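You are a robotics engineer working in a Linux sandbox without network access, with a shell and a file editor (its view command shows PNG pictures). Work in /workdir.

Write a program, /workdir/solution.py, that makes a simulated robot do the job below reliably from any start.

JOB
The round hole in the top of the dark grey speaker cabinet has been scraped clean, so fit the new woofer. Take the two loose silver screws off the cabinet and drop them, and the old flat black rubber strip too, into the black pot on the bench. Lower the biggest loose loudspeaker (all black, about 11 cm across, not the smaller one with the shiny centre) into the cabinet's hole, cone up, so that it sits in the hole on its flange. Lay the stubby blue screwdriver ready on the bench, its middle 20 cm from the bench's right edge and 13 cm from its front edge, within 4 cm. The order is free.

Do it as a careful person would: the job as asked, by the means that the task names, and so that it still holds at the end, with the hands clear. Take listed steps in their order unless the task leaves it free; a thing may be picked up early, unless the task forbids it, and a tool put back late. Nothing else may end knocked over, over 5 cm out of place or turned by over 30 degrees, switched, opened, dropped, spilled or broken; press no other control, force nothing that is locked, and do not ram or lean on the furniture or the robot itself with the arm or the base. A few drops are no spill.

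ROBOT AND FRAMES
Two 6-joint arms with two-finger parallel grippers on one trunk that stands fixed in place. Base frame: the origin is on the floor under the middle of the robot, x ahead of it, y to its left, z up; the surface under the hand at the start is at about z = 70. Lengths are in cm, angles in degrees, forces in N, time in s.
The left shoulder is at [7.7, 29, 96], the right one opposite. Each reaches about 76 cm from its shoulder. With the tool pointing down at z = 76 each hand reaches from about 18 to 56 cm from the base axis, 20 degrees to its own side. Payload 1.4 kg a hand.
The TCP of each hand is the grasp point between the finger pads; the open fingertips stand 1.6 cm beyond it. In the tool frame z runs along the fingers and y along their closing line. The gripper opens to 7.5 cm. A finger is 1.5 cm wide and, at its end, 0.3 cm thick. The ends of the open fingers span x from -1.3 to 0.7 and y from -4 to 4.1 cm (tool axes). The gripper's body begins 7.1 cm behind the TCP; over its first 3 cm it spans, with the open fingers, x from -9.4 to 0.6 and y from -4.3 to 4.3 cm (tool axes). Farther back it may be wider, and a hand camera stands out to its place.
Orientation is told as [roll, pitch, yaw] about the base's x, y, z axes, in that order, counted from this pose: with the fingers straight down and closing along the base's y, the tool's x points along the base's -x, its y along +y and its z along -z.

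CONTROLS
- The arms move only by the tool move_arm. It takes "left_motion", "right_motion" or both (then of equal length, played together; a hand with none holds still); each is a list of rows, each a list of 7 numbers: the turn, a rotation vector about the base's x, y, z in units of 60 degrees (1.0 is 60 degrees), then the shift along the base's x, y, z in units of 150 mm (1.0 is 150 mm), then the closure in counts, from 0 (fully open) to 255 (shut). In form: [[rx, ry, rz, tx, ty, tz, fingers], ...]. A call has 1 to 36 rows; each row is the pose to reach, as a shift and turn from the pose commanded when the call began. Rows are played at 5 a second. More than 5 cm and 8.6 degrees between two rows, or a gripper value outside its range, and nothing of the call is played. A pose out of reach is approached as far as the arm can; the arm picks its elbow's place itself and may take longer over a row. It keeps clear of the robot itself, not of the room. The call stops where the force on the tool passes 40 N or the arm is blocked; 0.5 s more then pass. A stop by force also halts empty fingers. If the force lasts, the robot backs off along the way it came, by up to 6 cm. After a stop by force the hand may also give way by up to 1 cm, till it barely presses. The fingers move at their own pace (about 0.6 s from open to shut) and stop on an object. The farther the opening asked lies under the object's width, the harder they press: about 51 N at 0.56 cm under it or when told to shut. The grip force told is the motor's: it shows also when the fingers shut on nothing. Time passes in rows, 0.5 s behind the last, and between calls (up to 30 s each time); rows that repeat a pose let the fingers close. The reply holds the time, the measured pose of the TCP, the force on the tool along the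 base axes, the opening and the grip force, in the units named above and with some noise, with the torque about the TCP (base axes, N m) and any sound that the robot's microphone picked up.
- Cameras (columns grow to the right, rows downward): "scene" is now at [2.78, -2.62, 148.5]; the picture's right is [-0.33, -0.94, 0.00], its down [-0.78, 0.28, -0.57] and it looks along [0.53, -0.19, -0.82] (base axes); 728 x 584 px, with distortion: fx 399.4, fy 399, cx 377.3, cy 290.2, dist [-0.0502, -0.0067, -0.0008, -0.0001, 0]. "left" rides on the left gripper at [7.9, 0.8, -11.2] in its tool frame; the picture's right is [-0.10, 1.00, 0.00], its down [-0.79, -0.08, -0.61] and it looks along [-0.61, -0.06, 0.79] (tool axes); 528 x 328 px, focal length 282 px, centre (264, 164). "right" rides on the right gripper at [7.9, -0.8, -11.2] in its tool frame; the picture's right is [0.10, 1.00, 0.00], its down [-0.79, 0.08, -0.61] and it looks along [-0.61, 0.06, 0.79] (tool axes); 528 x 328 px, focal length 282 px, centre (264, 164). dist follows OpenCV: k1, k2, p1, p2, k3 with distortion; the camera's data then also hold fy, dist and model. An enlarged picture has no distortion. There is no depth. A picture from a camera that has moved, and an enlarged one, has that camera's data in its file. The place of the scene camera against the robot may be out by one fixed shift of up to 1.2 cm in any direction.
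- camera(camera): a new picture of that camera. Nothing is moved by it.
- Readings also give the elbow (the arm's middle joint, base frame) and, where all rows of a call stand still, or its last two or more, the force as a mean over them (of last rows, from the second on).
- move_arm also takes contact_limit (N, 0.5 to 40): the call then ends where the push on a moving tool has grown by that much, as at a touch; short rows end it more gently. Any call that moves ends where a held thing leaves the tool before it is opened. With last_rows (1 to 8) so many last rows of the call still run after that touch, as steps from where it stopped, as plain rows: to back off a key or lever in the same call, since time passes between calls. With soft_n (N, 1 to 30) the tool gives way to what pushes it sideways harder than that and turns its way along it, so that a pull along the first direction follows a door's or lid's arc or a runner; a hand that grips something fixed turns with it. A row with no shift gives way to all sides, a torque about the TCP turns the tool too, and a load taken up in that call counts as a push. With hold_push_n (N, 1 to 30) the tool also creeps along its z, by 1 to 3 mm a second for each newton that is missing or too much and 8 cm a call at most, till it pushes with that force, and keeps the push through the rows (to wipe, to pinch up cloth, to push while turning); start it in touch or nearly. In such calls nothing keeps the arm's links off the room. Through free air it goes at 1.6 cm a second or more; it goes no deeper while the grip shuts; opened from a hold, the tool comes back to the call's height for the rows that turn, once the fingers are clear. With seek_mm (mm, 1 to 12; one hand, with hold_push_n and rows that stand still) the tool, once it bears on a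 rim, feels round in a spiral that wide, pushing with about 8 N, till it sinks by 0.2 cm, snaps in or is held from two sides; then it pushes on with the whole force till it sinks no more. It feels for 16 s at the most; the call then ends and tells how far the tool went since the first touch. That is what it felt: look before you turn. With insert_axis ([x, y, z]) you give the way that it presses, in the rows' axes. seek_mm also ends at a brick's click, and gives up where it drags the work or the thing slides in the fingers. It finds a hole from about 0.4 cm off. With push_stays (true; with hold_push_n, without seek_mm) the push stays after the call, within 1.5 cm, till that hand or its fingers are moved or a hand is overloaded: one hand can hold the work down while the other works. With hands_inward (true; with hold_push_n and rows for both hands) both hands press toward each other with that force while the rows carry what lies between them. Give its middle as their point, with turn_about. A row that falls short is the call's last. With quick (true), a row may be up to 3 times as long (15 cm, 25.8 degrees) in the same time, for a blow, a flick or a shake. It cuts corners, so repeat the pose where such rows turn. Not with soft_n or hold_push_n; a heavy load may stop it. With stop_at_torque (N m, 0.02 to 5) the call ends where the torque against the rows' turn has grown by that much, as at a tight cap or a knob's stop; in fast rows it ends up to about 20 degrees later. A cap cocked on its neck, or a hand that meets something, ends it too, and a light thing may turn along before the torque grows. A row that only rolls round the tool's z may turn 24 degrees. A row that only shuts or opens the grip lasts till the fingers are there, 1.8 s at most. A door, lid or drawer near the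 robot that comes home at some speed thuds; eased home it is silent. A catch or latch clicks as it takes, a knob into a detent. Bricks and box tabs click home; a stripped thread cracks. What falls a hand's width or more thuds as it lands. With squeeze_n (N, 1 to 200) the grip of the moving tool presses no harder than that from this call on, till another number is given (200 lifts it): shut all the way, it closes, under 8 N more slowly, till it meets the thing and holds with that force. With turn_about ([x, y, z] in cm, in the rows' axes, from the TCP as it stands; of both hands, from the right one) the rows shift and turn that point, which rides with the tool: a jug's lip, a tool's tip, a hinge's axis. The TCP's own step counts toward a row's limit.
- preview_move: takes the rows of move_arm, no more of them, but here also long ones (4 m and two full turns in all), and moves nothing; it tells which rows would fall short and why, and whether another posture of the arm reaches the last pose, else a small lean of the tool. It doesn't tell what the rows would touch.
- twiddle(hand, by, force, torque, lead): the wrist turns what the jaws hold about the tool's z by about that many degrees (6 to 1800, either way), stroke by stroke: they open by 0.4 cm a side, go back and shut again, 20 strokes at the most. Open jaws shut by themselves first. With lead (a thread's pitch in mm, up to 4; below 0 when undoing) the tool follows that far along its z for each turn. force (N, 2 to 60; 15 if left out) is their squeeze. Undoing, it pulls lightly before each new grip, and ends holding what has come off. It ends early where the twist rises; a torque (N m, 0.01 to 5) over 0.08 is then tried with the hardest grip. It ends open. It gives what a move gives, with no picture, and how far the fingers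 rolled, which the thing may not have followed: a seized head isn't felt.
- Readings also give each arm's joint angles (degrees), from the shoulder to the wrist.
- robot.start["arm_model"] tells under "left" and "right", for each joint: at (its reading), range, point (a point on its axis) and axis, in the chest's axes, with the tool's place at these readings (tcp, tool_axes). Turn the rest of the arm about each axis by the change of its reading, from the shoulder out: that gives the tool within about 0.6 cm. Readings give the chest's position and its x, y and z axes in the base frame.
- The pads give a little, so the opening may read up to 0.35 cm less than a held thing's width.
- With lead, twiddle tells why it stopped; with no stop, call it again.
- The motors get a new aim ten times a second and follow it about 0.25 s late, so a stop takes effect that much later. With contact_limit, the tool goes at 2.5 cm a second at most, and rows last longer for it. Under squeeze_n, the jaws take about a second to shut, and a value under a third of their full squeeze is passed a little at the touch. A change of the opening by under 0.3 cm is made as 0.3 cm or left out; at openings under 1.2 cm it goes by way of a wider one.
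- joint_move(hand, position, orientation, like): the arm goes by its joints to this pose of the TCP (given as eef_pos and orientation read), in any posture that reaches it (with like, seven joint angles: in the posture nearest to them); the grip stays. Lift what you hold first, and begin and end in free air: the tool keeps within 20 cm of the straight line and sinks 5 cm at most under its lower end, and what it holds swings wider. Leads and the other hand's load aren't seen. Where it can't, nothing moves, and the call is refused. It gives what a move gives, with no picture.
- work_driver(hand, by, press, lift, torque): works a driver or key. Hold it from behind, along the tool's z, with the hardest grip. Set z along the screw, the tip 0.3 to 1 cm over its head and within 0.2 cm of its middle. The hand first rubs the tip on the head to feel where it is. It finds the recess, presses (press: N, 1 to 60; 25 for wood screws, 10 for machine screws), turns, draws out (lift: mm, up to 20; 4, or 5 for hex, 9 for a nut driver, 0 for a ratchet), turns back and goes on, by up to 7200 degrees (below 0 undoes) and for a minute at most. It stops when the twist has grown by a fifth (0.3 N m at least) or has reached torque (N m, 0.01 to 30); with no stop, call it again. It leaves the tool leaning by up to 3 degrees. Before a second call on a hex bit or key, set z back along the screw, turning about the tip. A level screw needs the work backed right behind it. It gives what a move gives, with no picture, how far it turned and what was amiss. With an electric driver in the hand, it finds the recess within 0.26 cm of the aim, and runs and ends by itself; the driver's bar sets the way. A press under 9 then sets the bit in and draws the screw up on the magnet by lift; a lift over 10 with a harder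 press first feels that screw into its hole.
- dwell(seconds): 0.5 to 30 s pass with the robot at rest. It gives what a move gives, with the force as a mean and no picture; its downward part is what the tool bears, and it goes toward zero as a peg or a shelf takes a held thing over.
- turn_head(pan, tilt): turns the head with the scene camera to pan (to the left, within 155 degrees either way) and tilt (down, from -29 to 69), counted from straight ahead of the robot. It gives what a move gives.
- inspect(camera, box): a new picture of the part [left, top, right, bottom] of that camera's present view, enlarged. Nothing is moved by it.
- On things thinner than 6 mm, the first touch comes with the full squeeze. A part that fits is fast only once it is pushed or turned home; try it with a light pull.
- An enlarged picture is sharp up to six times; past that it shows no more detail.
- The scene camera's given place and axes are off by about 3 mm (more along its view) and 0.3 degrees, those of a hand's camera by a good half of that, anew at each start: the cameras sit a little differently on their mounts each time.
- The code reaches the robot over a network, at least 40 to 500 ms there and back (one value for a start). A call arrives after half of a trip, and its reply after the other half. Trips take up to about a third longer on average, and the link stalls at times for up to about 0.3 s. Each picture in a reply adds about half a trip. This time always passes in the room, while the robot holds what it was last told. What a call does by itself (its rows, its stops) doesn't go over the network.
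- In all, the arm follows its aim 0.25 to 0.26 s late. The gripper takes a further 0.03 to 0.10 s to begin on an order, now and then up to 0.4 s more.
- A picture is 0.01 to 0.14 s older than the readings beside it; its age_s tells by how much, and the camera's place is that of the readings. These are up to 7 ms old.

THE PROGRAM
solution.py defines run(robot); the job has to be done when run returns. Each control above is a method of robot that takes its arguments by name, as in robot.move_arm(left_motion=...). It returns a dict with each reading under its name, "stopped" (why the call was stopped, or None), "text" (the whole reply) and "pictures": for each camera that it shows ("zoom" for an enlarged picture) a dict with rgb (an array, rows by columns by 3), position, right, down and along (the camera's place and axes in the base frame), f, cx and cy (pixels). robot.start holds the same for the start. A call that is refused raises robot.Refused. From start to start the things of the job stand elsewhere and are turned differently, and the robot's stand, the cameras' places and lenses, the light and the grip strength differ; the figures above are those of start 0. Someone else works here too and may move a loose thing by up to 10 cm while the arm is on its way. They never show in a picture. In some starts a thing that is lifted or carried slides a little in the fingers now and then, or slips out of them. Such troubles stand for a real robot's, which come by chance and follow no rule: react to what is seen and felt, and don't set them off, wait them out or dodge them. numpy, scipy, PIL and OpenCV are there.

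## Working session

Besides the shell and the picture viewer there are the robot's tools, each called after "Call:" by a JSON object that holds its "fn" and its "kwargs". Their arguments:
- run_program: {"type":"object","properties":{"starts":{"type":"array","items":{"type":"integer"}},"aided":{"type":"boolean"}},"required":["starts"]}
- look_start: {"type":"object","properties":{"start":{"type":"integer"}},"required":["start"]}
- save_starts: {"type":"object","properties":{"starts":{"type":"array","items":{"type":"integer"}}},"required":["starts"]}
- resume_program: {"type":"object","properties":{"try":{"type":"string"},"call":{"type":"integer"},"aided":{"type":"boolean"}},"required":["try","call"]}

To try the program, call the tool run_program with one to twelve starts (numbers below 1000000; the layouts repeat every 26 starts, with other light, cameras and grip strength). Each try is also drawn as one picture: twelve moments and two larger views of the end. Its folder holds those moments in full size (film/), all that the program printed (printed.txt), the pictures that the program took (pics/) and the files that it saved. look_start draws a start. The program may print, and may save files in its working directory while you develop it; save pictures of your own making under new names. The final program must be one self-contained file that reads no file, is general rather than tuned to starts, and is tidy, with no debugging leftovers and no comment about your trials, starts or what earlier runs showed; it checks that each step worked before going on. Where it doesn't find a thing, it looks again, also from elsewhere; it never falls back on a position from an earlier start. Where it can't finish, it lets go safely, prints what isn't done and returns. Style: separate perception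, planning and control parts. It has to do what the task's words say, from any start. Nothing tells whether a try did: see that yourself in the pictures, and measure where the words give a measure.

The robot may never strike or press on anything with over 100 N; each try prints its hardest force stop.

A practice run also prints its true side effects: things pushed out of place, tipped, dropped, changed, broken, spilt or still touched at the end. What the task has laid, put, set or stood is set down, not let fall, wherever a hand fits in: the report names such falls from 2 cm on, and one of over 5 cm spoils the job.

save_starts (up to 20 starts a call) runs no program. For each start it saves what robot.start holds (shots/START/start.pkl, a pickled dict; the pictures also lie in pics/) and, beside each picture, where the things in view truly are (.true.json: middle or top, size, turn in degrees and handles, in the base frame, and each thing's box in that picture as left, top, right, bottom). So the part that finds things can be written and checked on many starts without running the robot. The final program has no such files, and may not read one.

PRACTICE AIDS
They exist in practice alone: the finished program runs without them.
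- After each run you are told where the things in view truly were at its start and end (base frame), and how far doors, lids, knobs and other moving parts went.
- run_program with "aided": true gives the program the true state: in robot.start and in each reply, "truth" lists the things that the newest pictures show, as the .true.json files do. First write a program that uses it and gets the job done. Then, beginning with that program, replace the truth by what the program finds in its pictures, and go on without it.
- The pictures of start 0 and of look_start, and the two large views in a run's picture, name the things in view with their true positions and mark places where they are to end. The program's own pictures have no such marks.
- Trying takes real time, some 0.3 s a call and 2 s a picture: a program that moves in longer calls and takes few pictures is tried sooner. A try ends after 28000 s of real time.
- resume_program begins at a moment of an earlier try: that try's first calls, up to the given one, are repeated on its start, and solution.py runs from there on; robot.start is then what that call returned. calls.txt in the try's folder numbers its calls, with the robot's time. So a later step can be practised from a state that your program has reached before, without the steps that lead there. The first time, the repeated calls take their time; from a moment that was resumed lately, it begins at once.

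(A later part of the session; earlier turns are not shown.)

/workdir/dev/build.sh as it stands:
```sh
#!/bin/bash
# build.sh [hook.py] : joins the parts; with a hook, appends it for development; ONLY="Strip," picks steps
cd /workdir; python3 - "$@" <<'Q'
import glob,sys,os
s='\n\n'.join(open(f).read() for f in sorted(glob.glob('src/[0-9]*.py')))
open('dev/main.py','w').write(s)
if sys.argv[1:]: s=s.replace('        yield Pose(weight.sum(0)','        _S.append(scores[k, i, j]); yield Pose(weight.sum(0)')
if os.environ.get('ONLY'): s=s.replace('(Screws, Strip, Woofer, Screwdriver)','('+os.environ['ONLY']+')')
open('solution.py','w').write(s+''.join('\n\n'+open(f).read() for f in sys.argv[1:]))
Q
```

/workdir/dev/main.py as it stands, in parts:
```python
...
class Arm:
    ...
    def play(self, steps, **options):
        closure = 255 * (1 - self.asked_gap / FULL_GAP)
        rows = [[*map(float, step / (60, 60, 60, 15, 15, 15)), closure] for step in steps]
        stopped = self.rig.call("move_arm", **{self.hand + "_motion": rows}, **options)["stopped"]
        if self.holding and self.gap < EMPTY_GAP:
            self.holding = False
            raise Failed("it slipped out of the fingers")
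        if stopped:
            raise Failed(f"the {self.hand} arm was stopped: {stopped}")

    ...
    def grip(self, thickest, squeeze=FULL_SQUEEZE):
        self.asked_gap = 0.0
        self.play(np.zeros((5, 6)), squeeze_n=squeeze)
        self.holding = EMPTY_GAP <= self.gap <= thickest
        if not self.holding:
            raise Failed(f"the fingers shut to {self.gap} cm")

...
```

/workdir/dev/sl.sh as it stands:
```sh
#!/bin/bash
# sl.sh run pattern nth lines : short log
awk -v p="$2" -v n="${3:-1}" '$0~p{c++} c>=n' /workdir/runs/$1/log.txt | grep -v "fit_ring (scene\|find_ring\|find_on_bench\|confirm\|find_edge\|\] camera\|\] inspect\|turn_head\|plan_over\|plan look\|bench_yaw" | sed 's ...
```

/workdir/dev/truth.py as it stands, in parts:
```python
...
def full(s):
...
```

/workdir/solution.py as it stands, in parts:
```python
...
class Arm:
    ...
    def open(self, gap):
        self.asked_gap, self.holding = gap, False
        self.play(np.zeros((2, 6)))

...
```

```bash
cd /workdir && bash dev/sl.sh 063_start412 '\\[73\\]' 1 16 120; echo 415; bash dev/sl.sh 063_start415 'FINISHED woofer' 1 70 125; grep -n "find_edge" runs/063_start415/log.txt | tail -14 | cut -c1-150
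```

```text
 [73] l 5r [0. 0. 0.] -> [71.86 2.25 88.16] az-23/75 F [-3.4, 0.9, 3.5] gap 0.11 squeeze_n
 [74] l 8r [-0. -0. 5.01] -> [71.17 2.62 88.93] az-23/70 F [0.4, -0.6, -2.3] gap 0.11 
 [75] l 6r [0.55 -0.3 2.98] -> [71.76 2.51 91.93] az-23/73 F [-7.0, 2.9, -2.4] gap 0.11 
 [76] l 3r [0.01 -0.36 0.86] -> [71.79 2.16 92.6] az-23/74 F [0.5, 0.4, -2.6] gap 0.11 
 [77] l 10r [-10.03 0.04 0.04] -> [62.07 2.05 93.68] az-23/75 F [6.3, -3.1, -0.9] gap 0.11 
## IntoPot.put
 plan reach the pot (1.85 az-8/30)
 [78] l 14r [-11.41 22.43 -5.46] -> [49.86 23.93 87.6] az-8/31 F [3.0, -0.8, -2.3] gap 0.11 
 TRUE old screw [49.4, 23.3, 87.1] -11.0 90
 fit_ring (left <[53.75 23.41 78.5] y0 t0.0> 5.10) -> <[52.98 22.42 77.64] y-0 t3.9>
 [80] l 9r [2.87 -1.57 -5.25] -> [53.97 23.33 83.51] az-8/31 F [-5.2, 0.6, 1.1] gap 0.11 
 [81] l 3r [0.23 0.02 -0.48] -> [54.33 23.2 82.93] az-8/30 F [-6.6, 1.9, 0.4] gap 0.11 
 TRUE old screw [52.4, 22.2, 82.0] -12.0 92
 fit_ring (left <[55.09 23.17 78.41] y-0 t0.0> 5.10) -> <[54.96 22.77 78.38] y-0 t0.3>
 [83] l 8r [-0.31 -0.32 -5.54] -> [54.15 22.85 77.7] az-8/30 F [-1.3, 0.9, 3.1] gap 0.11 
 [84] l 2r [0. 0. 0.] -> [54.17 22.81 77.62] az-8/30 F [-0.5, 1.0, 0.8] gap 1.63 
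415
#### FINISHED woofer True 327.2 goal None yaw 0.31271040439605713
## Screwdriver.done
 [136] r 2r [0. 0. 0.] -> [14.79 -51.96 103.99] az-68/23 F [0.0, 0.0, 0.3] gap 7.49 
 [137] r 22r [19.92 17.52 -6.97] -> [34.6 -34.6 97.15] az-47/7 F [-2.9, -0.2, -1.3] gap 7.49 
 [138] r 22r [-8.03 29.62 -9.06] -> [26.67 -4.98 88.18] az-76/15 F [-0.6, -4.7, 0.2] gap 7.49 
## Screwdriver.take
 plan reach it (3.82 (right <[-2.7 0. 0.7] y180 t180.0>))
 [140] r 2r [0. 0. 0.] -> [26.67 -4.93 88.18] az-76/15 F [-2.3, -3.8, -1.0] gap 7.49 
 [141] r 23r [3.95 -4.11 -3.89] -> [30.81 -8.94 84.58] az-102/8 F [-1.1, -0.3, 1.7] gap 7.49 
 [142] r 23r [10.1 -4.91 -2.75] -> [40.77 -13.8 81.47] az120/1 F [1.5, 1.1, -0.3] gap 7.49 
 [144] r 2r [0. 0. 0.] -> [40.76 -13.8 81.46] az121/1 F [0.5, -0.1, 0.9] gap 6.4 
 [145] r 8r [1.98 1.35 -4.94] -> [42.47 -12.75 76.78] az84/1 F [-3.3, -2.2, 1.4] gap 6.4 
 [146] r 3r [0.11 0.17 -0.09] -> [42.79 -12.38 76.68] az57/0 F [-3.6, -2.0, 1.1] gap 6.4 
 [147] r 9r [-0.12 -0.1 -3.22] -> [42.76 -12.45 73.59] az58/0 F [-3.6, -2.1, 2.0] gap 6.4 
 [148] r 14r [0. 0. 0.] -> [42.87 -12.39 71.59] az-1/0 F [-3.7, -1.0, 6.9] gap 6.4 T
 [149] r 2r [0. 0. 0.] -> [42.66 -12.45 71.51] az-167/0 F [-3.9, -3.1, 8.0] gap 4.44 
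 [150] r 14r [0. 0. 0.] -> [42.67 -12.44 71.49] az-167/0 F [-3.9, -2.3, 9.2] gap 4.41 T
 [151] r 5r [0. 0. 0.] -> [42.71 -12.41 71.49] az-167/0 F [-5.1, -3.0, 9.0] gap 3.46 squeeze_n
 [152] r 8r [0.45 -0.04 6.] -> [42.49 -12.67 75.04] az-78/0 F [0.6, -0.2, -2.4] gap 3.46 
 [153] r 4r [0.09 0.12 1.13] -> [42.59 -12.68 76.08] az-78/0 F [-0.7, -0.1, -2.8] gap 3.46 
## Screwdriver.put
 plan lay it in its place (1.93 <[36.14 -2.61 71.95] y-47 t0.0>)
 [154] r 16r [-8.71 11.87 -0.76] -> [34.58 -0.79 76.3] az29/0 F [-2.0, -2.0, 0.3] gap 3.46 
 [155] r 4r [-0.38 0.08 -1.82] -> [34.26 -0.66 74.62] az-151/0 F [-2.2, -2.6, 0.7] gap 3.46 
 [156] r 14r [0. 0. 0.] -> [34.29 -0.6 71.66] az-151/0 F [-2.7, -3.3, 5.4] gap 3.46 T
 [157] r 2r [0. 0. 0.] -> [33.72 -1.19 71.81] az-140/2 F [-0.3, -1.0, 2.2] gap 5.42 
 [158] r 13r [0.32 0.27 7.85] -> [34.33 -0.49 77.78] az-156/0 F [1.1, 0.3, -3.1] gap 5.46 
## Screwdriver.done
 [159] r 35r [-19.57 -51.44 25.97] -> [15. -51.7 104.42] az-66/21 F [1.8, -4.0, 4.0] gap 5.46 
 TRUE stubby screwdriver [36.5, -2.6, 71.6] -43.0 0
 fit_woofer (scene <[53.88 -2.68 74.8] y0 t0.0> 0.30) -> None
 [171] r 2r [0. 0. 0.] -> [14.89 -51.63 104.45] az-66/21 F [1.3, -0.4, 0.5] gap 7.49 
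 [172] r 22r [19.86 17.28 -7.31] -> [34.61 -34.25 97.25] az-49/6 F [-3.8, 0.1, -1.5] gap 7.49 
 [173] r 22r [-7.98 29.65 -9.42] -> [26.76 -4.71 87.98] az-78/16 F [-1.9, -4.4, 0.0] gap 7.49 
## Screwdriver.take
 plan reach it (3.74 (left <[-2.7 0. 0.7] y180 t180.0>))
 [176] r 22r [7.9 -29.93 9.33] -> [34.89 -34.5 96.98] az-53/7 F [3.8, -0.1, 1.0] gap 7.49 
 [177] r 22r [-19.8 -17.47 6.83] -> [14.99 -52.15 103.93] az-68/22 F [1.9, -2.4, 2.1] gap 7.49 
 [178] l 2r [0. 0. 0.] -> [14.71 52.16 104.68] az68/22 F [0.0, 2.0, 1.2] gap 7.46 
 [179] l 36r [19.08 -53.75 -23.45] -> [33.83 -1.53 81.75] az117/1 F [-0.7, 1.5, 1.4] gap 7.46 
 [181] l 2r [0. 0. 0.] -> [33.79 -1.56 81.72] az119/1 F [-3.7, 4.7, 0.6] gap 6.37 
 [182] l 8r [0.67 1.32 -5.59] -> [34.41 -0.61 76.27] az151/0 F [-2.2, 1.7, 3.0] gap 6.37 
 [183] l 3r [0.2 -0.05 0.6] -> [34.5 -0.55 76.3] az151/0 F [-1.9, 0.4, -0.1] gap 6.37 
 [184] l 3r [-0.04 -0.04 0.24] -> [34.47 -0.51 76.26] az110/0 F [3.3, -2.4, -2.1] gap 6.37 
 [185] l 3r [-0.01 -0.07 0.27] -> [34.47 -0.48 76.38] az110/0 F [5.1, -5.0, -2.3] gap 6.37 
 [186] l 8r [-0.38 0.25 -3.65] -> [34.39 -0.6 73.76] az-179/0 F [-2.5, 3.0, 2.2] gap 6.37 
 [187] l 14r [0. 0. 0.] -> [34.49 -0.65 71.87] az-89/0 F [-5.7, 5.4, 8.3] gap 6.37 T
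 [188] l 2r [0. 0. 0.] -> [34.74 -0.51 71.83] az26/1 F [-0.5, 2.7, 5.8] gap 4.38 
 [189] l 14r [0. 0. 0.] -> [34.73 -0.51 71.8] az26/1 F [-3.5, 4.3, 8.5] gap 4.38 T
 [190] l 5r [0. 0. 0.] -> [34.91 -0.35 71.79] az50/1 F [-0.6, 3.5, 8.4] gap 3.53 squeeze_n
 [191] l 8r [-0.15 -0.67 5.93] -> [33.83 -0.41 74.66] az-160/2 F [0.2, -0.4, -2.2] gap 3.39 
 [192] l 4r [0.46 -0.11 1.39] -> [34.3 -0.84 76.13] az-127/1 F [7.0, -5.8, -4.1] gap 3.39 
## Screwdriver.put
 plan lay it in its place (1.85 <[34.2 -1.87 71.95] y-43 t0.0>)
 [193] l 4r [-2.05 0.64 -0.04] -> [32.27 -0.25 76.38] az-55/1 F [1.8, 1.1, -1.5] gap 3.39 
 [194] l 4r [-0.07 0.59 -2.33] -> [32.42 -0.22 75.06] az-43/1 F [-1.4, 0.6, 1.1] gap 3.39 
 [195] l 3r [-0.13 0.09 -0.27] -> [32.16 0.06 74.55] az92/0 F [-2.3, 1.7, -0.5] gap 3.39 
 [196] l 14r [0. 0. 0.] -> [32.18 0. 71.88] az110/0 F [-5.1, 5.3, 7.0] gap 3.39 T
 [197] l 2r [0. 0. 0.] -> [32.1 -0.28 71.9] az-133/1 F [-3.5, 3.6, 6.2] gap 5.39 
 [198] l 13r [0.19 -0.21 7.64] -> [32.03 0.11 77.52] az-172/1 F [0.3, -0.9, -1.9] gap 5.39 
## Screwdriver.done
 [199] l 36r [-17.28 51.83 26.23] -> [15.38 51.89 104.69] az70/23 F [1.7, 0.9, -0.9] gap 5.39 
 TRUE stubby screwdriver [34.4, -2.1, 71.6] -50.0 0
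 [210] r 2r [0. 0. 0.] -> [14.88 -52.09 103.85] az-69/22 F [1.0, -1.2, -0.2] gap 7.49 
 [211] r 22r [20.05 17.56 -7.02] -> [34.81 -34.43 97.03] az-51/7 F [-3.7, -0.6, -2.7] gap 7.49 
 [212] r 22r [-8.06 29.74 -9.09] -> [26.8 -4.59 88.02] az-76/15 F [0.0, -0.4, 0.5] gap 7.49 
#### FINISHED screwdriver True 557.0 goal [32.56 -2.08 70.] yaw 0.31271040439605713
 [215] r 22r [7.9 -29.99 9.47] -> [35.04 -34.71 97.27] az-48/7 F [3.4, 1.1, 1.0] gap 7.49 
 [216] r 22r [-20.04 -17.42 6.79] -> [14.79 -52.28 104.11] az-68/22 F [1.5, -0.8, 0.9] gap 7.49 
305:   find_edge (scene [ 37.31 -25.65  85.65] [-0.01  1.    0.  ] 20) -> <[ 42.35 -21.87  70.  ] y90 t0.0>
316:   find_edge (scene [17.11 11.24 85.65] [1.   0.01 0.  ] 26) -> None
325:   find_edge (scene [17.11 11.24 85.65] [1.   0.01 0.  ] 26) -> None
334:   find_edge (right [17.11 11.24 85.65] [1.   0.01 0.  ] 26) -> <[21.02  1.11 70.  ] y-2 t0.0>
378:   find_edge (scene [17.11 11.24 85.65] [1.   0.01 0.  ] 26) -> None
379:   find_edge (scene [ 37.31 -25.65  85.65] [-0.01  1.    0.  ] 20) -> <[ 41.37 -21.87  70.  ] y90 t0.0>
390:   find_edge (scene [17.11 11.24 85.65] [1.   0.01 0.  ] 26) -> None
403:   find_edge (scene [17.11 11.24 85.65] [1.   0.01 0.  ] 26) -> None
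415:   find_edge (right [17.11 11.24 85.65] [1.   0.01 0.  ] 26) -> <[21.01  1.03 70.  ] y-2 t0.0>
463:   find_edge (scene [17.11 11.24 85.65] [1.   0.01 0.  ] 26) -> None
464:   find_edge (scene [ 37.31 -25.65  85.65] [-0.01  1.    0.  ] 20) -> <[ 42.48 -21.87  70.  ] y90 t0.0>
475:   find_edge (scene [17.11 11.24 85.65] [1.   0.01 0.  ] 26) -> None
484:   find_edge (scene [17.11 11.24 85.65] [1.   0.01 0.  ] 26) -> None
496:   find_edge (right [17.11 11.24 85.65] [1.   0.01 0.  ] 26) -> <[21.02  1.24 70.  ] y-2 t0.0>
```

```bash
cd /workdir && for r in 052 057 058 059 062; do for d in runs/${r}_*; do s=${d##*start}; t=$(cut -c1-60 $d/printed.txt | sed 's/the fingers shut to/shut/; s/it slipped out of the fingers/slip/; s/the \(left\|right\) arm was stopped: stopped in/stop/' | tr '\n' '|'); [ -n "$t" ] && echo "$r $s L$((s%26)) $t"; done; done; ls -d runs/05[2789]_* runs/062_* | wc -l
```

```text
052 314 L2 woofer: stop row 1 (right h|
052 316 L4 woofer: stop row 4 (left han|woofer: shut 0.0 cm|
052 317 L5 screw: the cabinet is not where it was|
052 318 L6 strip: stop row 1 (left hand|strip: shut 0.0 cm|woofer: it does not go down into the hole|woofer: it does not go down into the hole|woofer: it does not go down into the hole|woofer: can't find the cabinet and the woofer|screwdriver: can't find the screwdriver|woofer: can't find the cabinet and the woofer|screwdriver: can't find the screwdriver|CUT|
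052 319 L7 strip: stop row 1 (left hand|woofer: shut 0.0 cm|
052 321 L9 screwdriver: shut 0.0 cm|
052 322 L10 woofer: shut 0.0 cm|
057 318 L6 strip: shut 0.0 cm|screwdriver: shut 0.0 cm|screwdriver: it is not where it was|screwdriver: it is not where it was|screwdriver: it is not where it was|
057 325 L13 screwdriver: shut 0.0 cm|
057 327 L15 strip: shut 0.0 cm|
057 328 L16 woofer: shut 0.0 cm|
057 329 L17 screw: the pot is not where it was|screw: the pot is not where it was|screw: the pot is not where it was|screw: the pot is not where it was|screw: it has to be taken anew|screw: can't find the screw|screw: can't find the screw|screw: the cabinet is not where it was|screw: can't find the screw|Not done: both screws in the pot|
057 334 L22 strip: shut 0.0 cm|
058 329 L17 strip: shut 0.03 cm|
058 336 L24 screwdriver: slip|
058 337 L25 strip: shut 0.0 cm|
058 340 L2 woofer: shut 0.0 cm|
058 342 L4 screwdriver: no way to reach it|screwdriver: no way to reach it|screwdriver: no way to reach it|Not done: the screwdriver in its place on the bench|
058 343 L5 screw: the cabinet is not where it was|strip: shut 0.0 cm|
058 344 L6 woofer: stop row 4 (left han|
058 345 L7 strip: slip|
059 401 L11 woofer: shut 0.0 cm|
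059 404 L14 woofer: shut 0.0 cm|
059 408 L18 screwdriver: slip|
059 409 L19 woofer: slip|woofer: it does not go down into the hole|woofer: stop row 7 (left han|woofer: stop row 36 (left ha|woofer: it does not go down into the hole|woofer: stop row 5 (left han|
062 412 L22 screw: shut 0.0 cm|screw: shut 0.0 cm|screw: shut 0.0 cm|
062 414 L24 strip: shut 0.0 cm|strip: slip|strip: slip|strip: slip|
062 415 L25 screwdriver: slip|
062 418 L2 strip: slip|woofer: shut 0.0 cm|woofer: it does not go down into the hole|woofer: slip|
062 422 L6 strip: stop row 1 (left hand|strip: shut 0.0 cm|
062 423 L7 strip: stop row 2 (left hand|
60
```

```bash
cd /workdir && bash dev/sl.sh 058_start342 'FINISHED woofer' 1 48 125 | grep -v "2[0-9]r \["; python3 -c "
import sys; sys.path.insert(0,'dev')
from truth import full
F=full(342); print(F['goal'],F['driver'])"; grep -E "confirm \(\w+ DRIVER|find_edge.*-> <" runs/058_start342/log.txt | tail -22 | head -12| cut -c1-150;  diff <(sed -n '/^def handle_options/,/^class Arm/p' runs/058_start342/solution.py) <(sed -n '/^def handle_options/,/^class Arm/p' dev/main.py)
```

```text
#### FINISHED woofer True 266.6 goal [38.3 -1.24 70.] yaw -1.5769405364990234
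## Screwdriver.done
 fit_woofer (scene <[60.83 -2.41 74.8] y0 t0.0> 0.30) -> None
## Screwdriver.take
 plan reach it (4.03 (right <[-2.1 -0.12 0.69] y-0 t170.0>))
 [136] r 2r [0. 0. 0.] -> [14.9 -51.92 104.08] az-68/22 F [0.2, -0.8, -0.5] gap 7.5 
 [137] r 36r [28.33 37.83 -22.79] -> [43.15 -14.32 81.65] az-6/10 F [-4.4, -3.4, 1.1] gap 7.5 
 [139] r 2r [0. 0. 0.] -> [43.14 -14.33 81.62] az-6/10 F [-2.8, -2.1, -0.2] gap 6.4 
 [140] r 10r [2.21 4.03 -5.16] -> [45.33 -10.26 76.61] az-2/10 F [-2.7, -2.8, 1.8] gap 6.4 
 [141] r 9r [0.75 -0.19 -3.] -> [45.99 -10.24 73.52] az-3/10 F [-3.7, -2.6, 1.6] gap 6.4 
 [142] r 14r [0. 0. 0.] -> [46. -10.19 72.2] az-4/10 F [-4.5, -2.3, 6.7] gap 6.4 T
 [143] r 2r [0. 0. 0.] -> [45.55 -10.21 72.01] az-7/9 F [-6.0, -2.5, 7.8] gap 4.43 
 [144] r 14r [0. 0. 0.] -> [45.55 -10.21 71.99] az-7/9 F [-6.0, -1.9, 8.8] gap 4.43 T
 [145] r 5r [0. 0. 0.] -> [46.02 -9.99 71.97] az-4/10 F [-5.2, -2.0, 7.8] gap 3.53 squeeze_n
 [146] r 8r [-0.71 -0.14 5.17] -> [45.4 -10.36 74.58] az-3/10 F [3.4, 2.9, -2.3] gap 3.53 
 [147] r 4r [0.05 0.18 1.49] -> [45.12 -10.42 76.03] az-3/10 F [0.8, -0.3, -2.8] gap 3.53 
## Screwdriver.put
 plan lay it in its place (1.90 <[39.74 -0.68 71.95] y-78 t0.0>)
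 [148] r 12r [-6.12 11.55 -0.46] -> [39.39 1.31 76.64] az15/10 F [-2.4, -3.8, 0.2] gap 3.53 
 [149] r 5r [-0.17 0.08 -2.08] -> [39.35 1.57 74.88] az15/10 F [-0.9, -1.9, 0.8] gap 3.53 
 [150] r 3r [-0.24 -0.29 -0.22] -> [39.11 1.44 74.57] az13/10 F [-0.5, -0.6, 0.7] gap 3.53 
 [151] r 14r [0. 0. 0.] -> [39.01 1.29 72.16] az10/10 F [-4.2, -5.3, 6.5] gap 3.53 T
 [152] r 2r [0. 0. 0.] -> [39.74 1.59 72.39] az10/12 F [-2.3, -3.1, 5.9] gap 5.53 
 [153] r 13r [0.37 0.44 8.01] -> [39.31 1.24 77.9] az8/10 F [0.0, -1.3, -2.0] gap 5.53 
## Screwdriver.done
 TRUE stubby screwdriver [40.5, -3.2, 71.6] -74.0 0
## Screwdriver.take
 plan reach it None
 !! Screwdriver.take no way to reach it
#### FINISHED screwdriver False 333.3 goal [36.08 -1.19 70.] yaw -4.576940536499023
## Screwdriver.done
## Screwdriver.take
 plan reach it None
 !! Screwdriver.take no way to reach it
#### FINISHED screwdriver False 339.7 goal [35.79 -1.1 70.] yaw -4.576940536499023
## Screwdriver.done
## Screwdriver.take
 plan reach it None
 !! Screwdriver.take no way to reach it
#### FINISHED screwdriver False 342.6 goal [35.26 -1.28 70.] yaw -5.326940536499023
[39.  -2.2 70. ] (array([ 45.9, -14.3,  71.6]), -91.0)
   confirm (scene DRIVER [ 45.07 -13.19  71.95]) -> <[ 45.06 -13.32  71.95] y-95 t0.0>
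   confirm (scene DRIVER [ 45.08 -13.19  71.95]) -> <[ 45.04 -13.32  71.95] y-95 t0.0>
   confirm (scene DRIVER [ 45.09 -13.18  71.95]) -> <[ 45.05 -13.31  71.95] y-95 t0.0>
   find_edge (scene [23.5  13.2  87.13] [ 1.   -0.03  0.  ] 26) -> <[26.01 16.3  70.  ] y-0 t0.0>
   confirm (scene DRIVER [ 45.05 -13.31  71.95]) -> <[ 45.09 -13.2   71.95] y-94 t0.0>
   find_edge (scene [ 43.04 -24.99  87.13] [0. 1. 0.] 20) -> <[ 46.32 -21.54  70.  ] y89 t0.0>
   confirm (scene DRIVER [ 45.05 -13.31  71.95]) -> <[ 45.09 -13.2   71.95] y-94 t0.0>
   confirm (scene DRIVER [39.81 -2.33 71.95]) -> <[39.72 -2.46 71.95] y-78 t0.0>
   find_edge (scene [ 5.71 33.59 73.24] [ 1.   -0.01  0.  ] 26) -> <[25.96 33.53 70.  ] y-0 t0.0>
   confirm (scene DRIVER [39.72 -2.46 71.95]) -> <[39.87 -2.33 71.95] y-78 t0.0>
   find_edge (scene [25.46 -4.02 73.24] [0. 1. 0.] 20) -> <[ 36.73 -21.23  70.  ] y85 t0.0>
   confirm (scene DRIVER [39.72 -2.46 71.95]) -> <[40.15 -2.41 71.95] y-78 t0.0>
```

```bash
cd /workdir && bash dev/build.sh && awk 'length>120{print FILENAME": "FNR}' solution.py; python3 -c "import ast;ast.parse(open('solution.py').read())"; cp solution.py dev/final_v3.py; diff dev/final_v2.py solution.py; grep -c "hook\|_log\|open('" solution.py
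```

```text
986c986
< def pinching_options(scene, thing, places):
---
> def pinching_options(scene, thing, places, cant):
989c989
<     Shutting fingers turn a skew thing straight.
---
>     Skew fingers are a last resort: they tend to turn the thing rather than to grip it.
993,994c993,994
<         for end, skew, lean, along in product((0, 180), (-30, 0, 30), range(-30, 31, 10), places):
<             grip = tool_at(np.array([along, 0, 0]), tool_axes(end + skew, lean))
---
>         for end, skew, lean, along in product((0, 180), range(-30, 31, 15), range(-30, 31, 10), places):
>             grip = tool_at(np.array([along, 0, 0]), tool_axes(end + skew, lean) @ turn("x", cant))
997c997
<             yield dropping + strain + abs(lean + 10) / 20 + abs(along) + abs(skew) / 12, (hand, grip)
---
>             yield dropping + strain + ((lean + 6) / 16) ** 2 + abs(along) + (skew / 8) ** 2, (hand, grip)
1124c1124
< EMPTY_GAP, FULL_SQUEEZE, GENTLE_SQUEEZE = 0.06, 200, 30
---
> EMPTY_GAP, FULL_SQUEEZE, GENTLE_SQUEEZE = 0.06, 200, 12
1526c1526,1527
<         hand, self.grip = self.choose(pinching_options(self.scene, self.scene.poses[self.name], places))
---
>         cant = (0, 0, 3, -3)[self.failures % 4]     # the fingertips may not be as level as they read
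>         hand, self.grip = self.choose(pinching_options(self.scene, self.scene.poses[self.name], places, cant))
0
```

Call:
{"fn": "run_program", "kwargs": {"starts": [424,425,426,427,428,429,430,431,432,433,448,449], "aided": false}}

```text
start 424: the program ran to its end; ended at 328 s after 153 calls; force stops 0; side effects: none; picture: runs/066_start424/film.png
truly, at the start (base frame, cm): black rubber strip middle [30.6, 18.1, 70.1], turned 1.0 degrees; new four-inch woofer middle [33.1, -2.9, 72.4], turned -45.0 degrees; round woofer hole top [68.8, -3.7, 82.3], turned -54.0 degrees; stubby screwdriver middle [49.2, -13.0, 71.6], turned 25.0 degrees; repair bench top top [61.5, 39.8, 70.0], turned -90.0 degrees; low black pot middle [46.7, 29.3, 74.3], turned 10.0 degrees; iron socket switch middle [27.2, -5.0, 61.1], turned to -12.0 degrees (shut -12.0, open 12.0); right bench drawer middle [42.5, 23.0, 59.7], slid to 0.0 (shut 0.0, open 28.0)
truly, at the end (base frame, cm): black rubber strip middle [47.0, 29.8, 70.9], turned 0.0 degrees; old screw middle [48.3, 28.1, 70.6], turned 39.0 degrees; new four-inch woofer middle [68.4, -3.5, 84.8], turned -17.0 degrees; stubby screwdriver middle [39.6, -1.9, 71.6], turned 32.0 degrees; repair bench top top [61.5, 39.8, 70.0], turned -90.0 degrees
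truly, parts that move: iron socket switch turns from -12 (shut) to 12 (open) degrees: -12 at the start, -12 to -12 on the way, -12 at the end; right bench drawer slides from 0 (shut) to 280 (open) mm: 0 at the start, 0 to 0 on the way, 0 at the end; radio volume knob turns from 0 (shut) to 270 (open) degrees: 0 at the start, 0 to 0 on the way, 0 at the end; radio tuning knob turns from 0 (shut) to 270 (open) degrees: 0 at the start, 0 to 0 on the way, 0 at the end; radio tone knob turns from 0 (shut) to 270 (open) degrees: 0 at the start, 0 to 0 on the way, 0 at the end; radio mode slider slides from 0 (shut) to 12 (open) mm: 0 at the start, 0 to 0 on the way, 0 at the end

start 425: the program ran to its end; ended at 407 s after 177 calls; force stops 0; side effects: none; picture: runs/066_start425/film.png
truly, at the start (base frame, cm): black rubber strip middle [37.2, 11.3, 70.1], turned -154.0 degrees; new four-inch woofer middle [37.1, -3.2, 72.4], turned -176.0 degrees; round woofer hole top [63.8, -8.7, 82.3], turned -54.0 degrees; stubby screwdriver middle [39.7, -17.4, 71.6], turned 99.0 degrees; repair bench top top [56.5, 34.8, 70.0], turned -90.0 degrees; low black pot middle [46.6, 21.3, 74.3], turned -173.0 degrees; iron socket switch middle [22.2, -10.0, 61.1], turned to -12.0 degrees (shut -12.0, open 12.0); terminal tag middle [61.4, 21.8, 75.1], turned -40.0 degrees; amplifier board middle [60.6, 29.7, 76.6], turned -90.0 degrees; right bench drawer middle [37.5, 18.0, 59.7], slid to 0.0 (shut 0.0, open 28.0); pink repair ticket middle [54.0, -3.8, 70.1], its own corners [[55.1, -0.2, 70.0], [50.3, -3.8, 70.0], [52.9, -7.4, 70.0], [57.7, -3.9, 70.0]], 100% lying open; three-inch woofer middle [64.9, 24.4, 76.7], turned -78.0 degrees; radio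 volume knob middle [59.1, 41.0, 80.6], turned to 0.0 degrees (shut 0.0, open 270.0)
truly, at the end (base frame, cm): black rubber strip middle [47.0, 21.0, 70.5], turned -16.0 degrees; old screw middle [49.1, 23.4, 70.6], turned -66.0 degrees; old screw middle [47.9, 17.8, 70.6], turned -77.0 degrees; new four-inch woofer middle [64.1, -8.3, 84.8], turned -176.0 degrees; stubby screwdriver middle [35.2, -6.7, 71.6], turned 96.0 degrees; repair bench top top [56.5, 34.8, 70.0], turned -90.0 degrees
truly, parts that move: iron socket switch turns from -12 (shut) to 12 (open) degrees: -12 at the start, -12 to -12 on the way, -12 at the end; right bench drawer slides from 0 (shut) to 280 (open) mm: 0 at the start, 0 to 0 on the way, 0 at the end; radio volume knob turns from 0 (shut) to 270 (open) degrees: 0 at the start, 0 to 0 on the way, 0 at the end; radio tuning knob turns from 0 (shut) to 270 (open) degrees: 0 at the start, 0 to 0 on the way, 0 at the end; radio tone knob turns from 0 (shut) to 270 (open) degrees: 0 at the start, 0 to 0 on the way, 0 at the end

start 426: the program ran to its end; ended at 370 s after 158 calls; force stops 0; side effects: none; picture: runs/066_start426/film.png
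truly, at the start (base frame, cm): black rubber strip middle [41.8, 10.2, 70.1], turned -11.0 degrees; new four-inch woofer middle [43.6, -3.3, 72.4], turned 57.0 degrees; round woofer hole top [68.8, -8.7, 82.3], turned -54.0 degrees; stubby screwdriver middle [47.8, -19.7, 71.6], turned 109.0 degrees; repair bench top top [61.5, 34.8, 70.0], turned -90.0 degrees; iron socket switch middle [27.2, -10.0, 61.1], turned to -12.0 degrees (shut -12.0, open 12.0); radio tone knob middle [64.1, 45.6, 80.6], turned to 0.0 degrees (shut 0.0, open 270.0); radio tuning knob middle [64.1, 43.3, 80.6], turned to 0.0 degrees (shut 0.0, open 270.0); low black pot middle [50.4, 23.3, 74.3], turned 105.0 degrees; radio volume knob middle [64.1, 41.0, 80.6], turned to 0.0 degrees (shut 0.0, open 270.0); pink repair ticket middle [59.0, -3.8, 70.1], its own corners [[60.1, -0.2, 70.0], [55.3, -3.8, 70.0], [57.9, -7.4, 70.0], [62.7, -3.9, 70.0]], 100% lying open
truly, at the end (base frame, cm): black rubber strip middle [50.9, 23.3, 70.9], turned -4.0 degrees; new four-inch woofer middle [68.4, -8.5, 84.8], turned 64.0 degrees; stubby screwdriver middle [39.4, -6.8, 71.6], turned 98.0 degrees; repair bench top top [61.5, 34.8, 70.0], turned -90.0 degrees
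truly, parts that move: iron socket switch turns from -12 (shut) to 12 (open) degrees: -12 at the start, -12 to -12 on the way, -12 at the end; radio tone knob turns from 0 (shut) to 270 (open) degrees: 0 at the start, 0 to 0 on the way, 0 at the end; radio tuning knob turns from 0 (shut) to 270 (open) degrees: 0 at the start, 0 to 0 on the way, 0 at the end; radio volume knob turns from 0 (shut) to 270 (open) degrees: 0 at the start, 0 to 0 on the way, 0 at the end; right bench drawer slides from 0 (shut) to 280 (open) mm: 0 at the start, 0 to 0 on the way, 0 at the end

start 427: the program ran to its end; ended at 388 s after 176 calls; force stops 0; side effects: none; picture: runs/066_start427/film.png
truly, at the start (base frame, cm): black rubber strip middle [38.3, 21.2, 70.1], turned -88.0 degrees; new four-inch woofer middle [34.0, -12.2, 72.4], turned 89.0 degrees; stubby screwdriver middle [47.2, -12.6, 71.6], turned 28.0 degrees; repair bench top top [61.5, 39.8, 70.0], turned -90.0 degrees; iron socket switch middle [27.2, -5.0, 61.1], turned to -12.0 degrees (shut -12.0, open 12.0); low black pot middle [47.2, 23.3, 74.3], turned 35.0 degrees; radio volume knob middle [64.1, 46.0, 80.6], turned to 0.0 degrees (shut 0.0, open 270.0); radio tuning knob middle [64.1, 48.3, 80.6], turned to 0.0 degrees (shut 0.0, open 270.0); radio tone knob middle [64.1, 50.6, 80.6], turned to 0.0 degrees (shut 0.0, open 270.0)
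truly, at the end (base frame, cm): black rubber strip middle [47.7, 23.1, 70.5], turned 20.0 degrees; new four-inch woofer middle [68.4, -3.7, 84.8], turned 88.0 degrees; stubby screwdriver middle [39.2, -2.7, 71.6], turned 20.0 degrees; repair bench top top [61.5, 39.8, 70.0], turned -90.0 degrees
truly, parts that move: iron socket switch turns from -12 (shut) to 12 (open) degrees: -12 at the start, -12 to -12 on the way, -12 at the end; radio volume knob turns from 0 (shut) to 270 (open) degrees: 0 at the start, 0 to 0 on the way, 0 at the end; radio tuning knob turns from 0 (shut) to 270 (open) degrees: 0 at the start, 0 to 0 on the way, 0 at the end; radio tone knob turns from 0 (shut) to 270 (open) degrees: 0 at the start, 0 to 0 on the way, 0 at the end; right bench drawer slides from 0 (shut) to 280 (open) mm: 0 at the start, 0 to 0 on the way, 0 at the end; lighter key slides from 0 (shut) to 4 (open) mm: -0 at the start, -0 to -0 on the way, -0 at the end
woofer: the fingers shut to 0.0 cm

start 428: the program ran to its end; ended at 381 s after 160 calls; force stops 0; side effects: none; picture: runs/066_start428/film.png
truly, at the start (base frame, cm): black rubber strip middle [33.9, 19.9, 70.1], turned 128.0 degrees; new four-inch woofer middle [45.3, 0.0, 72.4], turned 92.0 degrees; stubby screwdriver middle [46.7, -21.1, 71.6], turned -169.0 degrees; repair bench top top [61.5, 34.8, 70.0], turned -90.0 degrees; low black pot middle [51.0, 19.1, 74.3], turned 17.0 degrees; iron socket switch middle [27.2, -10.0, 61.1], turned to -12.0 degrees (shut -12.0, open 12.0)
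truly, at the end (base frame, cm): black rubber strip middle [51.3, 19.0, 70.8], turned -176.0 degrees; new four-inch woofer middle [68.7, -9.2, 84.8], turned 95.0 degrees; stubby screwdriver middle [39.6, -8.5, 71.6], turned -165.0 degrees; repair bench top top [61.5, 34.8, 70.0], turned -90.0 degrees
truly, parts that move: iron socket switch turns from -12 (shut) to 12 (open) degrees: -12 at the start, -12 to -12 on the way, -12 at the end; right bench drawer slides from 0 (shut) to 280 (open) mm: 0 at the start, 0 to 0 on the way, 0 at the end; radio volume knob turns from 0 (shut) to 270 (open) degrees: 0 at the start, 0 to 0 on the way, 0 at the end; radio tuning knob turns from 0 (shut) to 270 (open) degrees: 0 at the start, 0 to 0 on the way, 0 at the end; radio tone knob turns from 0 (shut) to 270 (open) degrees: 0 at the start, 0 to 0 on the way, 0 at the end; work lamp switch turns from -12 (shut) to 12 (open) degrees: 12 at the start, 12 to 12 on the way, 12 at the end

start 429: the program ran to its end; ended at 381 s after 158 calls; force stops 0; side effects: none; picture: runs/066_start429/film.png
truly, at the start (base frame, cm): black rubber strip middle [38.0, 2.1, 70.1], turned 58.0 degrees; black pot top [43.7, 13.0, 70.4], turned -11.0 degrees; new four-inch woofer middle [32.2, -17.1, 72.4], turned -124.0 degrees; round woofer hole top [68.8, -8.7, 82.3], turned -54.0 degrees; stubby screwdriver middle [46.5, -17.8, 71.6], turned -143.0 degrees; repair bench top top [61.5, 34.8, 70.0], turned -90.0 degrees; low black pot middle [43.7, 13.0, 74.3], turned -11.0 degrees; iron socket switch middle [27.2, -10.0, 61.1], turned to -12.0 degrees (shut -12.0, open 12.0); pink repair ticket middle [59.0, -3.8, 70.1], its own corners [[60.1, -0.2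, 70.0], [55.3, -3.8, 70.0], [57.9, -7.4, 70.0], [62.7, -3.9, 70.0]], 100% lying open
truly, at the end (base frame, cm): black rubber strip middle [43.9, 12.4, 70.9], turned 165.0 degrees; black pot top [43.7, 13.0, 70.4], turned -11.0 degrees; new four-inch woofer middle [68.5, -8.4, 84.8], turned -100.0 degrees; stubby screwdriver middle [39.1, -8.0, 71.6], turned -142.0 degrees; repair bench top top [61.5, 34.8, 70.0], turned -90.0 degrees
truly, parts that move: iron socket switch turns from -12 (shut) to 12 (open) degrees: -12 at the start, -12 to -12 on the way, -12 at the end; right bench drawer slides from 0 (shut) to 280 (open) mm: 0 at the start, 0 to 0 on the way, 0 at the end; radio volume knob turns from 0 (shut) to 270 (open) degrees: 0 at the start, 0 to 0 on the way, 0 at the end; radio tuning knob turns from 0 (shut) to 270 (open) degrees: 0 at the start, 0 to 0 on the way, 0 at the end; radio tone knob turns from 0 (shut) to 270 (open) degrees: 0 at the start, 0 to 0 on the way, 0 at the end

start 430: the program ran to its end; ended at 539 s after 241 calls; force stops 0; side effects: none; picture: runs/066_start430/film.png
truly, at the start (base frame, cm): black rubber strip middle [35.2, 8.6, 70.1], turned 80.0 degrees; new four-inch woofer middle [26.8, -14.6, 72.4], turned -9.0 degrees; round woofer hole top [63.8, -8.7, 82.3], turned -54.0 degrees; stubby screwdriver middle [43.2, -20.1, 71.6], turned -72.0 degrees; repair bench top top [56.5, 34.8, 70.0], turned -90.0 degrees; low black pot middle [46.7, 23.4, 74.3], turned 87.0 degrees; pink repair ticket middle [54.0, -3.8, 70.1], its own corners [[55.1, -0.2, 70.0], [50.3, -3.8, 70.0], [52.9, -7.4, 70.0], [57.7, -3.9, 70.0]], 100% lying open; iron socket switch middle [22.2, -10.0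, 61.1], turned to -12.0 degrees (shut -12.0, open 12.0); subwoofer cabinet middle [65.7, -7.3, 80.8], turned -54.0 degrees; right bench drawer middle [37.5, 18.0, 59.7], slid to 0.0 (shut 0.0, open 28.0)
truly, at the end (base frame, cm): black rubber strip middle [47.1, 23.0, 70.7], turned -178.0 degrees; old screw middle [48.6, 22.3, 70.7], turned -55.0 degrees; new four-inch woofer middle [63.6, -8.5, 84.8], turned 44.0 degrees; stubby screwdriver middle [36.0, -7.2, 71.6], turned -79.0 degrees; repair bench top top [56.5, 34.8, 70.0], turned -90.0 degrees
truly, parts that move: iron socket switch turns from -12 (shut) to 12 (open) degrees: -12 at the start, -12 to -12 on the way, -12 at the end; right bench drawer slides from 0 (shut) to 280 (open) mm: 0 at the start, 0 to 0 on the way, 0 at the end; radio volume knob turns from 0 (shut) to 270 (open) degrees: 0 at the start, 0 to 0 on the way, 0 at the end; radio tuning knob turns from 0 (shut) to 270 (open) degrees: 0 at the start, 0 to 0 on the way, 0 at the end; radio tone knob turns from 0 (shut) to 270 (open) degrees: 0 at the start, 0 to 0 on the way, 0 at the end
strip: the fingers shut to 0.0 cm

start 431: the program ran to its end; ended at 622 s after 288 calls; force stops 0; side effects: none; picture: runs/066_start431/film.png
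truly, at the start (base frame, cm): black rubber strip middle [39.9, 12.9, 70.1], turned 117.0 degrees; new four-inch woofer middle [45.0, -0.3, 72.4], turned 18.0 degrees; stubby screwdriver middle [45.9, -13.9, 71.6], turned -87.0 degrees; repair bench top top [61.5, 39.8, 70.0], turned -90.0 degrees; low black pot middle [54.0, 23.1, 74.3], turned -150.0 degrees; iron socket switch middle [27.2, -5.0, 61.1], turned to -12.0 degrees (shut -12.0, open 12.0); pink repair ticket middle [59.0, 1.2, 70.1], its own corners [[60.1, 4.8, 70.0], [55.3, 1.2, 70.0], [57.9, -2.4, 70.0], [62.7, 1.1, 70.0]], 100% lying open; right bench drawer middle [42.5, 23.0, 59.7], slid to 0.0 (shut 0.0, open 28.0)
truly, at the end (base frame, cm): black rubber strip middle [54.4, 22.6, 70.5], turned -174.0 degrees; new four-inch woofer middle [68.4, -3.6, 84.8], turned 67.0 degrees; stubby screwdriver middle [40.8, -1.4, 71.4], turned -75.0 degrees; repair bench top top [61.5, 39.8, 70.0], turned -90.0 degrees
truly, parts that move: iron socket switch turns from -12 (shut) to 12 (open) degrees: -12 at the start, -12 to -12 on the way, -12 at the end; right bench drawer slides from 0 (shut) to 280 (open) mm: 0 at the start, 0 to 0 on the way, 0 at the end; radio volume knob turns from 0 (shut) to 270 (open) degrees: 0 at the start, 0 to 0 on the way, 0 at the end; radio tuning knob turns from 0 (shut) to 270 (open) degrees: 0 at the start, 0 to 0 on the way, 0 at the end; radio tone knob turns from 0 (shut) to 270 (open) degrees: 0 at the start, 0 to 0 on the way, 0 at the end; lighter key slides from 0 (shut) to 4 (open) mm: -0 at the start, -0 to -0 on the way, -0 at the end
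woofer: it slipped out of the fingers
woofer: can't find the woofer
screwdriver: the fingers shut to 0.0 cm
screwdriver: it slipped out of the fingers

start 432: the program ran to its end; ended at 384 s after 168 calls; force stops 0; side effects: none; picture: runs/066_start432/film.png
truly, at the start (base frame, cm): black rubber strip middle [31.3, 19.2, 70.1], turned -64.0 degrees; black pot top [44.4, 13.8, 70.4], turned -77.0 degrees; new four-inch woofer middle [35.0, -7.1, 72.4], turned -165.0 degrees; round woofer hole top [58.8, -8.7, 82.3], turned -54.0 degrees; stubby screwdriver middle [36.3, -18.2, 71.6], turned -178.0 degrees; repair bench top top [51.5, 34.8, 70.0], turned -90.0 degrees; low black pot middle [44.4, 13.8, 74.3], turned -77.0 degrees; subwoofer cabinet middle [60.7, -7.3, 80.8], turned -54.0 degrees; terminal tag middle [56.4, 21.8, 75.1], turned -40.0 degrees; pink repair ticket middle [49.0, -3.8, 70.1], its own corners [[50.1, -0.2, 70.0], [45.3, -3.8, 70.0], [47.9, -7.4, 70.0], [52.7, -3.9, 70.0]], 100% lying open; amplifier board middle [55.6, 29.7, 76.6], turned -90.0 degrees; three-inch woofer middle [59.9, 24.4, 76.7], turned -78.0 degrees; short cream wire middle [60.9, 20.1, 75.1], turned -90.0 degrees; radio volume knob middle [54.1, 41.0, 80.6], turned to 0.0 degrees (shut 0.0, open 270.0); black speaker wire middle [60.9, 5.8, 72.4]; red speaker wire middle [60.9, 5.4, 72.3]
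truly, at the end (base frame, cm): black rubber strip middle [44.8, 13.6, 70.7], turned -30.0 degrees; black pot top [44.4, 13.8, 70.4], turned -77.0 degrees; new four-inch woofer middle [58.7, -9.1, 84.8], turned 173.0 degrees; stubby screwdriver middle [27.6, -8.6, 71.6], turned -140.0 degrees; repair bench top top [51.5, 34.8, 70.0], turned -90.0 degrees
truly, parts that move: radio volume knob turns from 0 (shut) to 270 (open) degrees: 0 at the start, 0 to 0 on the way, 0 at the end; radio tuning knob turns from 0 (shut) to 270 (open) degrees: 0 at the start, 0 to 0 on the way, 0 at the end

start 433: the program ran to its end; ended at 366 s after 166 calls; force stops 0; side effects: none; picture: runs/066_start433/film.png
truly, at the start (base frame, cm): black rubber strip middle [38.3, 22.8, 70.1], turned -24.0 degrees; black pot top [45.9, 11.5, 70.4], turned 87.0 degrees; new four-inch woofer middle [32.4, 8.4, 72.4], turned -173.0 degrees; round woofer hole top [68.8, -3.7, 82.3], turned -54.0 degrees; stubby screwdriver middle [46.0, -12.2, 71.6], turned 76.0 degrees; repair bench top top [61.5, 39.8, 70.0], turned -90.0 degrees; iron socket switch middle [27.2, -5.0, 61.1], turned to -12.0 degrees (shut -12.0, open 12.0); low black pot middle [45.9, 11.5, 74.3], turned 87.0 degrees; radio tuning knob middle [64.1, 48.3, 80.6], turned to 0.0 degrees (shut 0.0, open 270.0); radio volume knob middle [64.1, 46.0, 80.6], turned to 0.0 degrees (shut 0.0, open 270.0); radio tone knob middle [64.1, 50.6, 80.6], turned to 0.0 degrees (shut 0.0, open 270.0)
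truly, at the end (base frame, cm): black rubber strip middle [46.2, 11.1, 70.7], turned -38.0 degrees; black pot top [45.9, 11.5, 70.4], turned 87.0 degrees; new four-inch woofer middle [68.4, -3.9, 84.8], turned -128.0 degrees; stubby screwdriver middle [39.8, -2.6, 71.6], turned 105.0 degrees; repair bench top top [61.5, 39.8, 70.0], turned -90.0 degrees
truly, parts that move: iron socket switch turns from -12 (shut) to 12 (open) degrees: -12 at the start, -12 to -12 on the way, -12 at the end; radio tuning knob turns from 0 (shut) to 270 (open) degrees: 0 at the start, 0 to 0 on the way, 0 at the end; radio volume knob turns from 0 (shut) to 270 (open) degrees: 0 at the start, 0 to 0 on the way, 0 at the end; radio tone knob turns from 0 (shut) to 270 (open) degrees: 0 at the start, 0 to 0 on the way, 0 at the end; right bench drawer slides from 0 (shut) to 280 (open) mm: 0 at the start, 0 to 0 on the way, 0 at the end; lighter key slides from 0 (shut) to 4 (open) mm: -0 at the start, -0 to -0 on the way, -0 at the end
strip: the fingers shut to 0.0 cm

start 448: the program ran to its end; ended at 673 s after 254 calls; force stops 0; side effects: none; picture: runs/066_start448/film.png
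truly, at the start (base frame, cm): black rubber strip middle [28.2, 12.8, 70.1], turned -51.0 degrees; new four-inch woofer middle [38.5, 9.6, 72.4], turned 93.0 degrees; stubby screwdriver middle [48.9, -8.8, 71.6], turned -50.0 degrees; repair bench top top [61.5, 44.8, 70.0], turned -90.0 degrees; low black pot middle [47.7, 26.8, 74.3], turned 158.0 degrees; iron socket switch middle [27.2, 0.0, 61.1], turned to -12.0 degrees (shut -12.0, open 12.0); right bench drawer middle [42.5, 28.0, 59.7], slid to 0.0 (shut 0.0, open 28.0)
truly, at the end (base frame, cm): black rubber strip middle [48.2, 27.0, 72.4], turned 0.0 degrees; new four-inch woofer middle [68.8, 1.7, 84.8], turned 76.0 degrees; stubby screwdriver middle [41.0, 2.6, 71.6], turned -59.0 degrees; repair bench top top [61.5, 44.8, 70.0], turned -90.0 degrees
truly, parts that move: iron socket switch turns from -12 (shut) to 12 (open) degrees: -12 at the start, -12 to -12 on the way, -12 at the end; right bench drawer slides from 0 (shut) to 280 (open) mm: 0 at the start, 0 to 0 on the way, 0 at the end; radio volume knob turns from 0 (shut) to 270 (open) degrees: 0 at the start, 0 to 0 on the way, 0 at the end; radio tuning knob turns from 0 (shut) to 270 (open) degrees: 0 at the start, 0 to 0 on the way, 0 at the end; radio tone knob turns from 0 (shut) to 270 (open) degrees: 0 at the start, 0 to 0 on the way, 0 at the end
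strip: the fingers shut to 0.0 cm
strip: the fingers shut to 0.0 cm
woofer: it does not go down into the hole
woofer: the left arm was stopped: stopped in row 7 (left hand): the arm was blocked; the commanded pose is now the measured one
screwdriver: the fingers shut to 0.0 cm

start 449: the program ran to its end; ended at 424 s after 181 calls; force stops 0; side effects: none; picture: runs/066_start449/film.png
truly, at the start (base frame, cm): black rubber strip middle [22.7, 11.7, 70.1], turned -10.0 degrees; black pot top [37.7, 17.5, 70.4], turned 36.0 degrees; new four-inch woofer middle [28.0, -6.1, 72.4], turned -91.0 degrees; round woofer hole top [58.8, -8.7, 82.3], turned -54.0 degrees; stubby screwdriver middle [38.5, -18.1, 71.6], turned -27.0 degrees; repair bench top top [51.5, 34.8, 70.0], turned -90.0 degrees; low black pot middle [37.7, 17.5, 74.3], turned 36.0 degrees; pink repair ticket middle [49.0, -3.8, 70.1], its own corners [[50.1, -0.2, 70.0], [45.3, -3.8, 70.0], [47.9, -7.4, 70.0], [52.7, -3.9, 70.0]], 100% lying open; subwoofer cabinet middle [60.7, -7.3, 80.8], turned -54.0 degrees; terminal tag middle [56.4, 21.8, 75.1], turned -40.0 degrees; amplifier board middle [55.6, 29.7, 76.6], turned -90.0 degrees; three-inch woofer middle [59.9, 24.4, 76.7], turned -78.0 degrees
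truly, at the end (base frame, cm): black rubber strip middle [39.4, 17.4, 73.2], turned -8.0 degrees; black pot top [37.7, 17.5, 70.4], turned 36.0 degrees; old screw middle [40.2, 17.8, 70.6], turned 0.0 degrees; new four-inch woofer middle [58.4, -8.5, 84.8], turned -34.0 degrees; stubby screwdriver middle [29.3, -7.6, 71.6], turned 67.0 degrees; repair bench top top [51.5, 34.8, 70.0], turned -90.0 degrees
truly, parts that move: radio volume knob turns from 0 (shut) to 270 (open) degrees: 0 at the start, 0 to 0 on the way, 0 at the end; radio tuning knob turns from 0 (shut) to 270 (open) degrees: 0 at the start, 0 to 0 on the way, 0 at the end; radio tone knob turns from 0 (shut) to 270 (open) degrees: 0 at the start, 0 to 0 on the way, 0 at the end; radio mode slider slides from 0 (shut) to 12 (open) mm: 0 at the start, 0 to 0 on the way, 0 at the end
```

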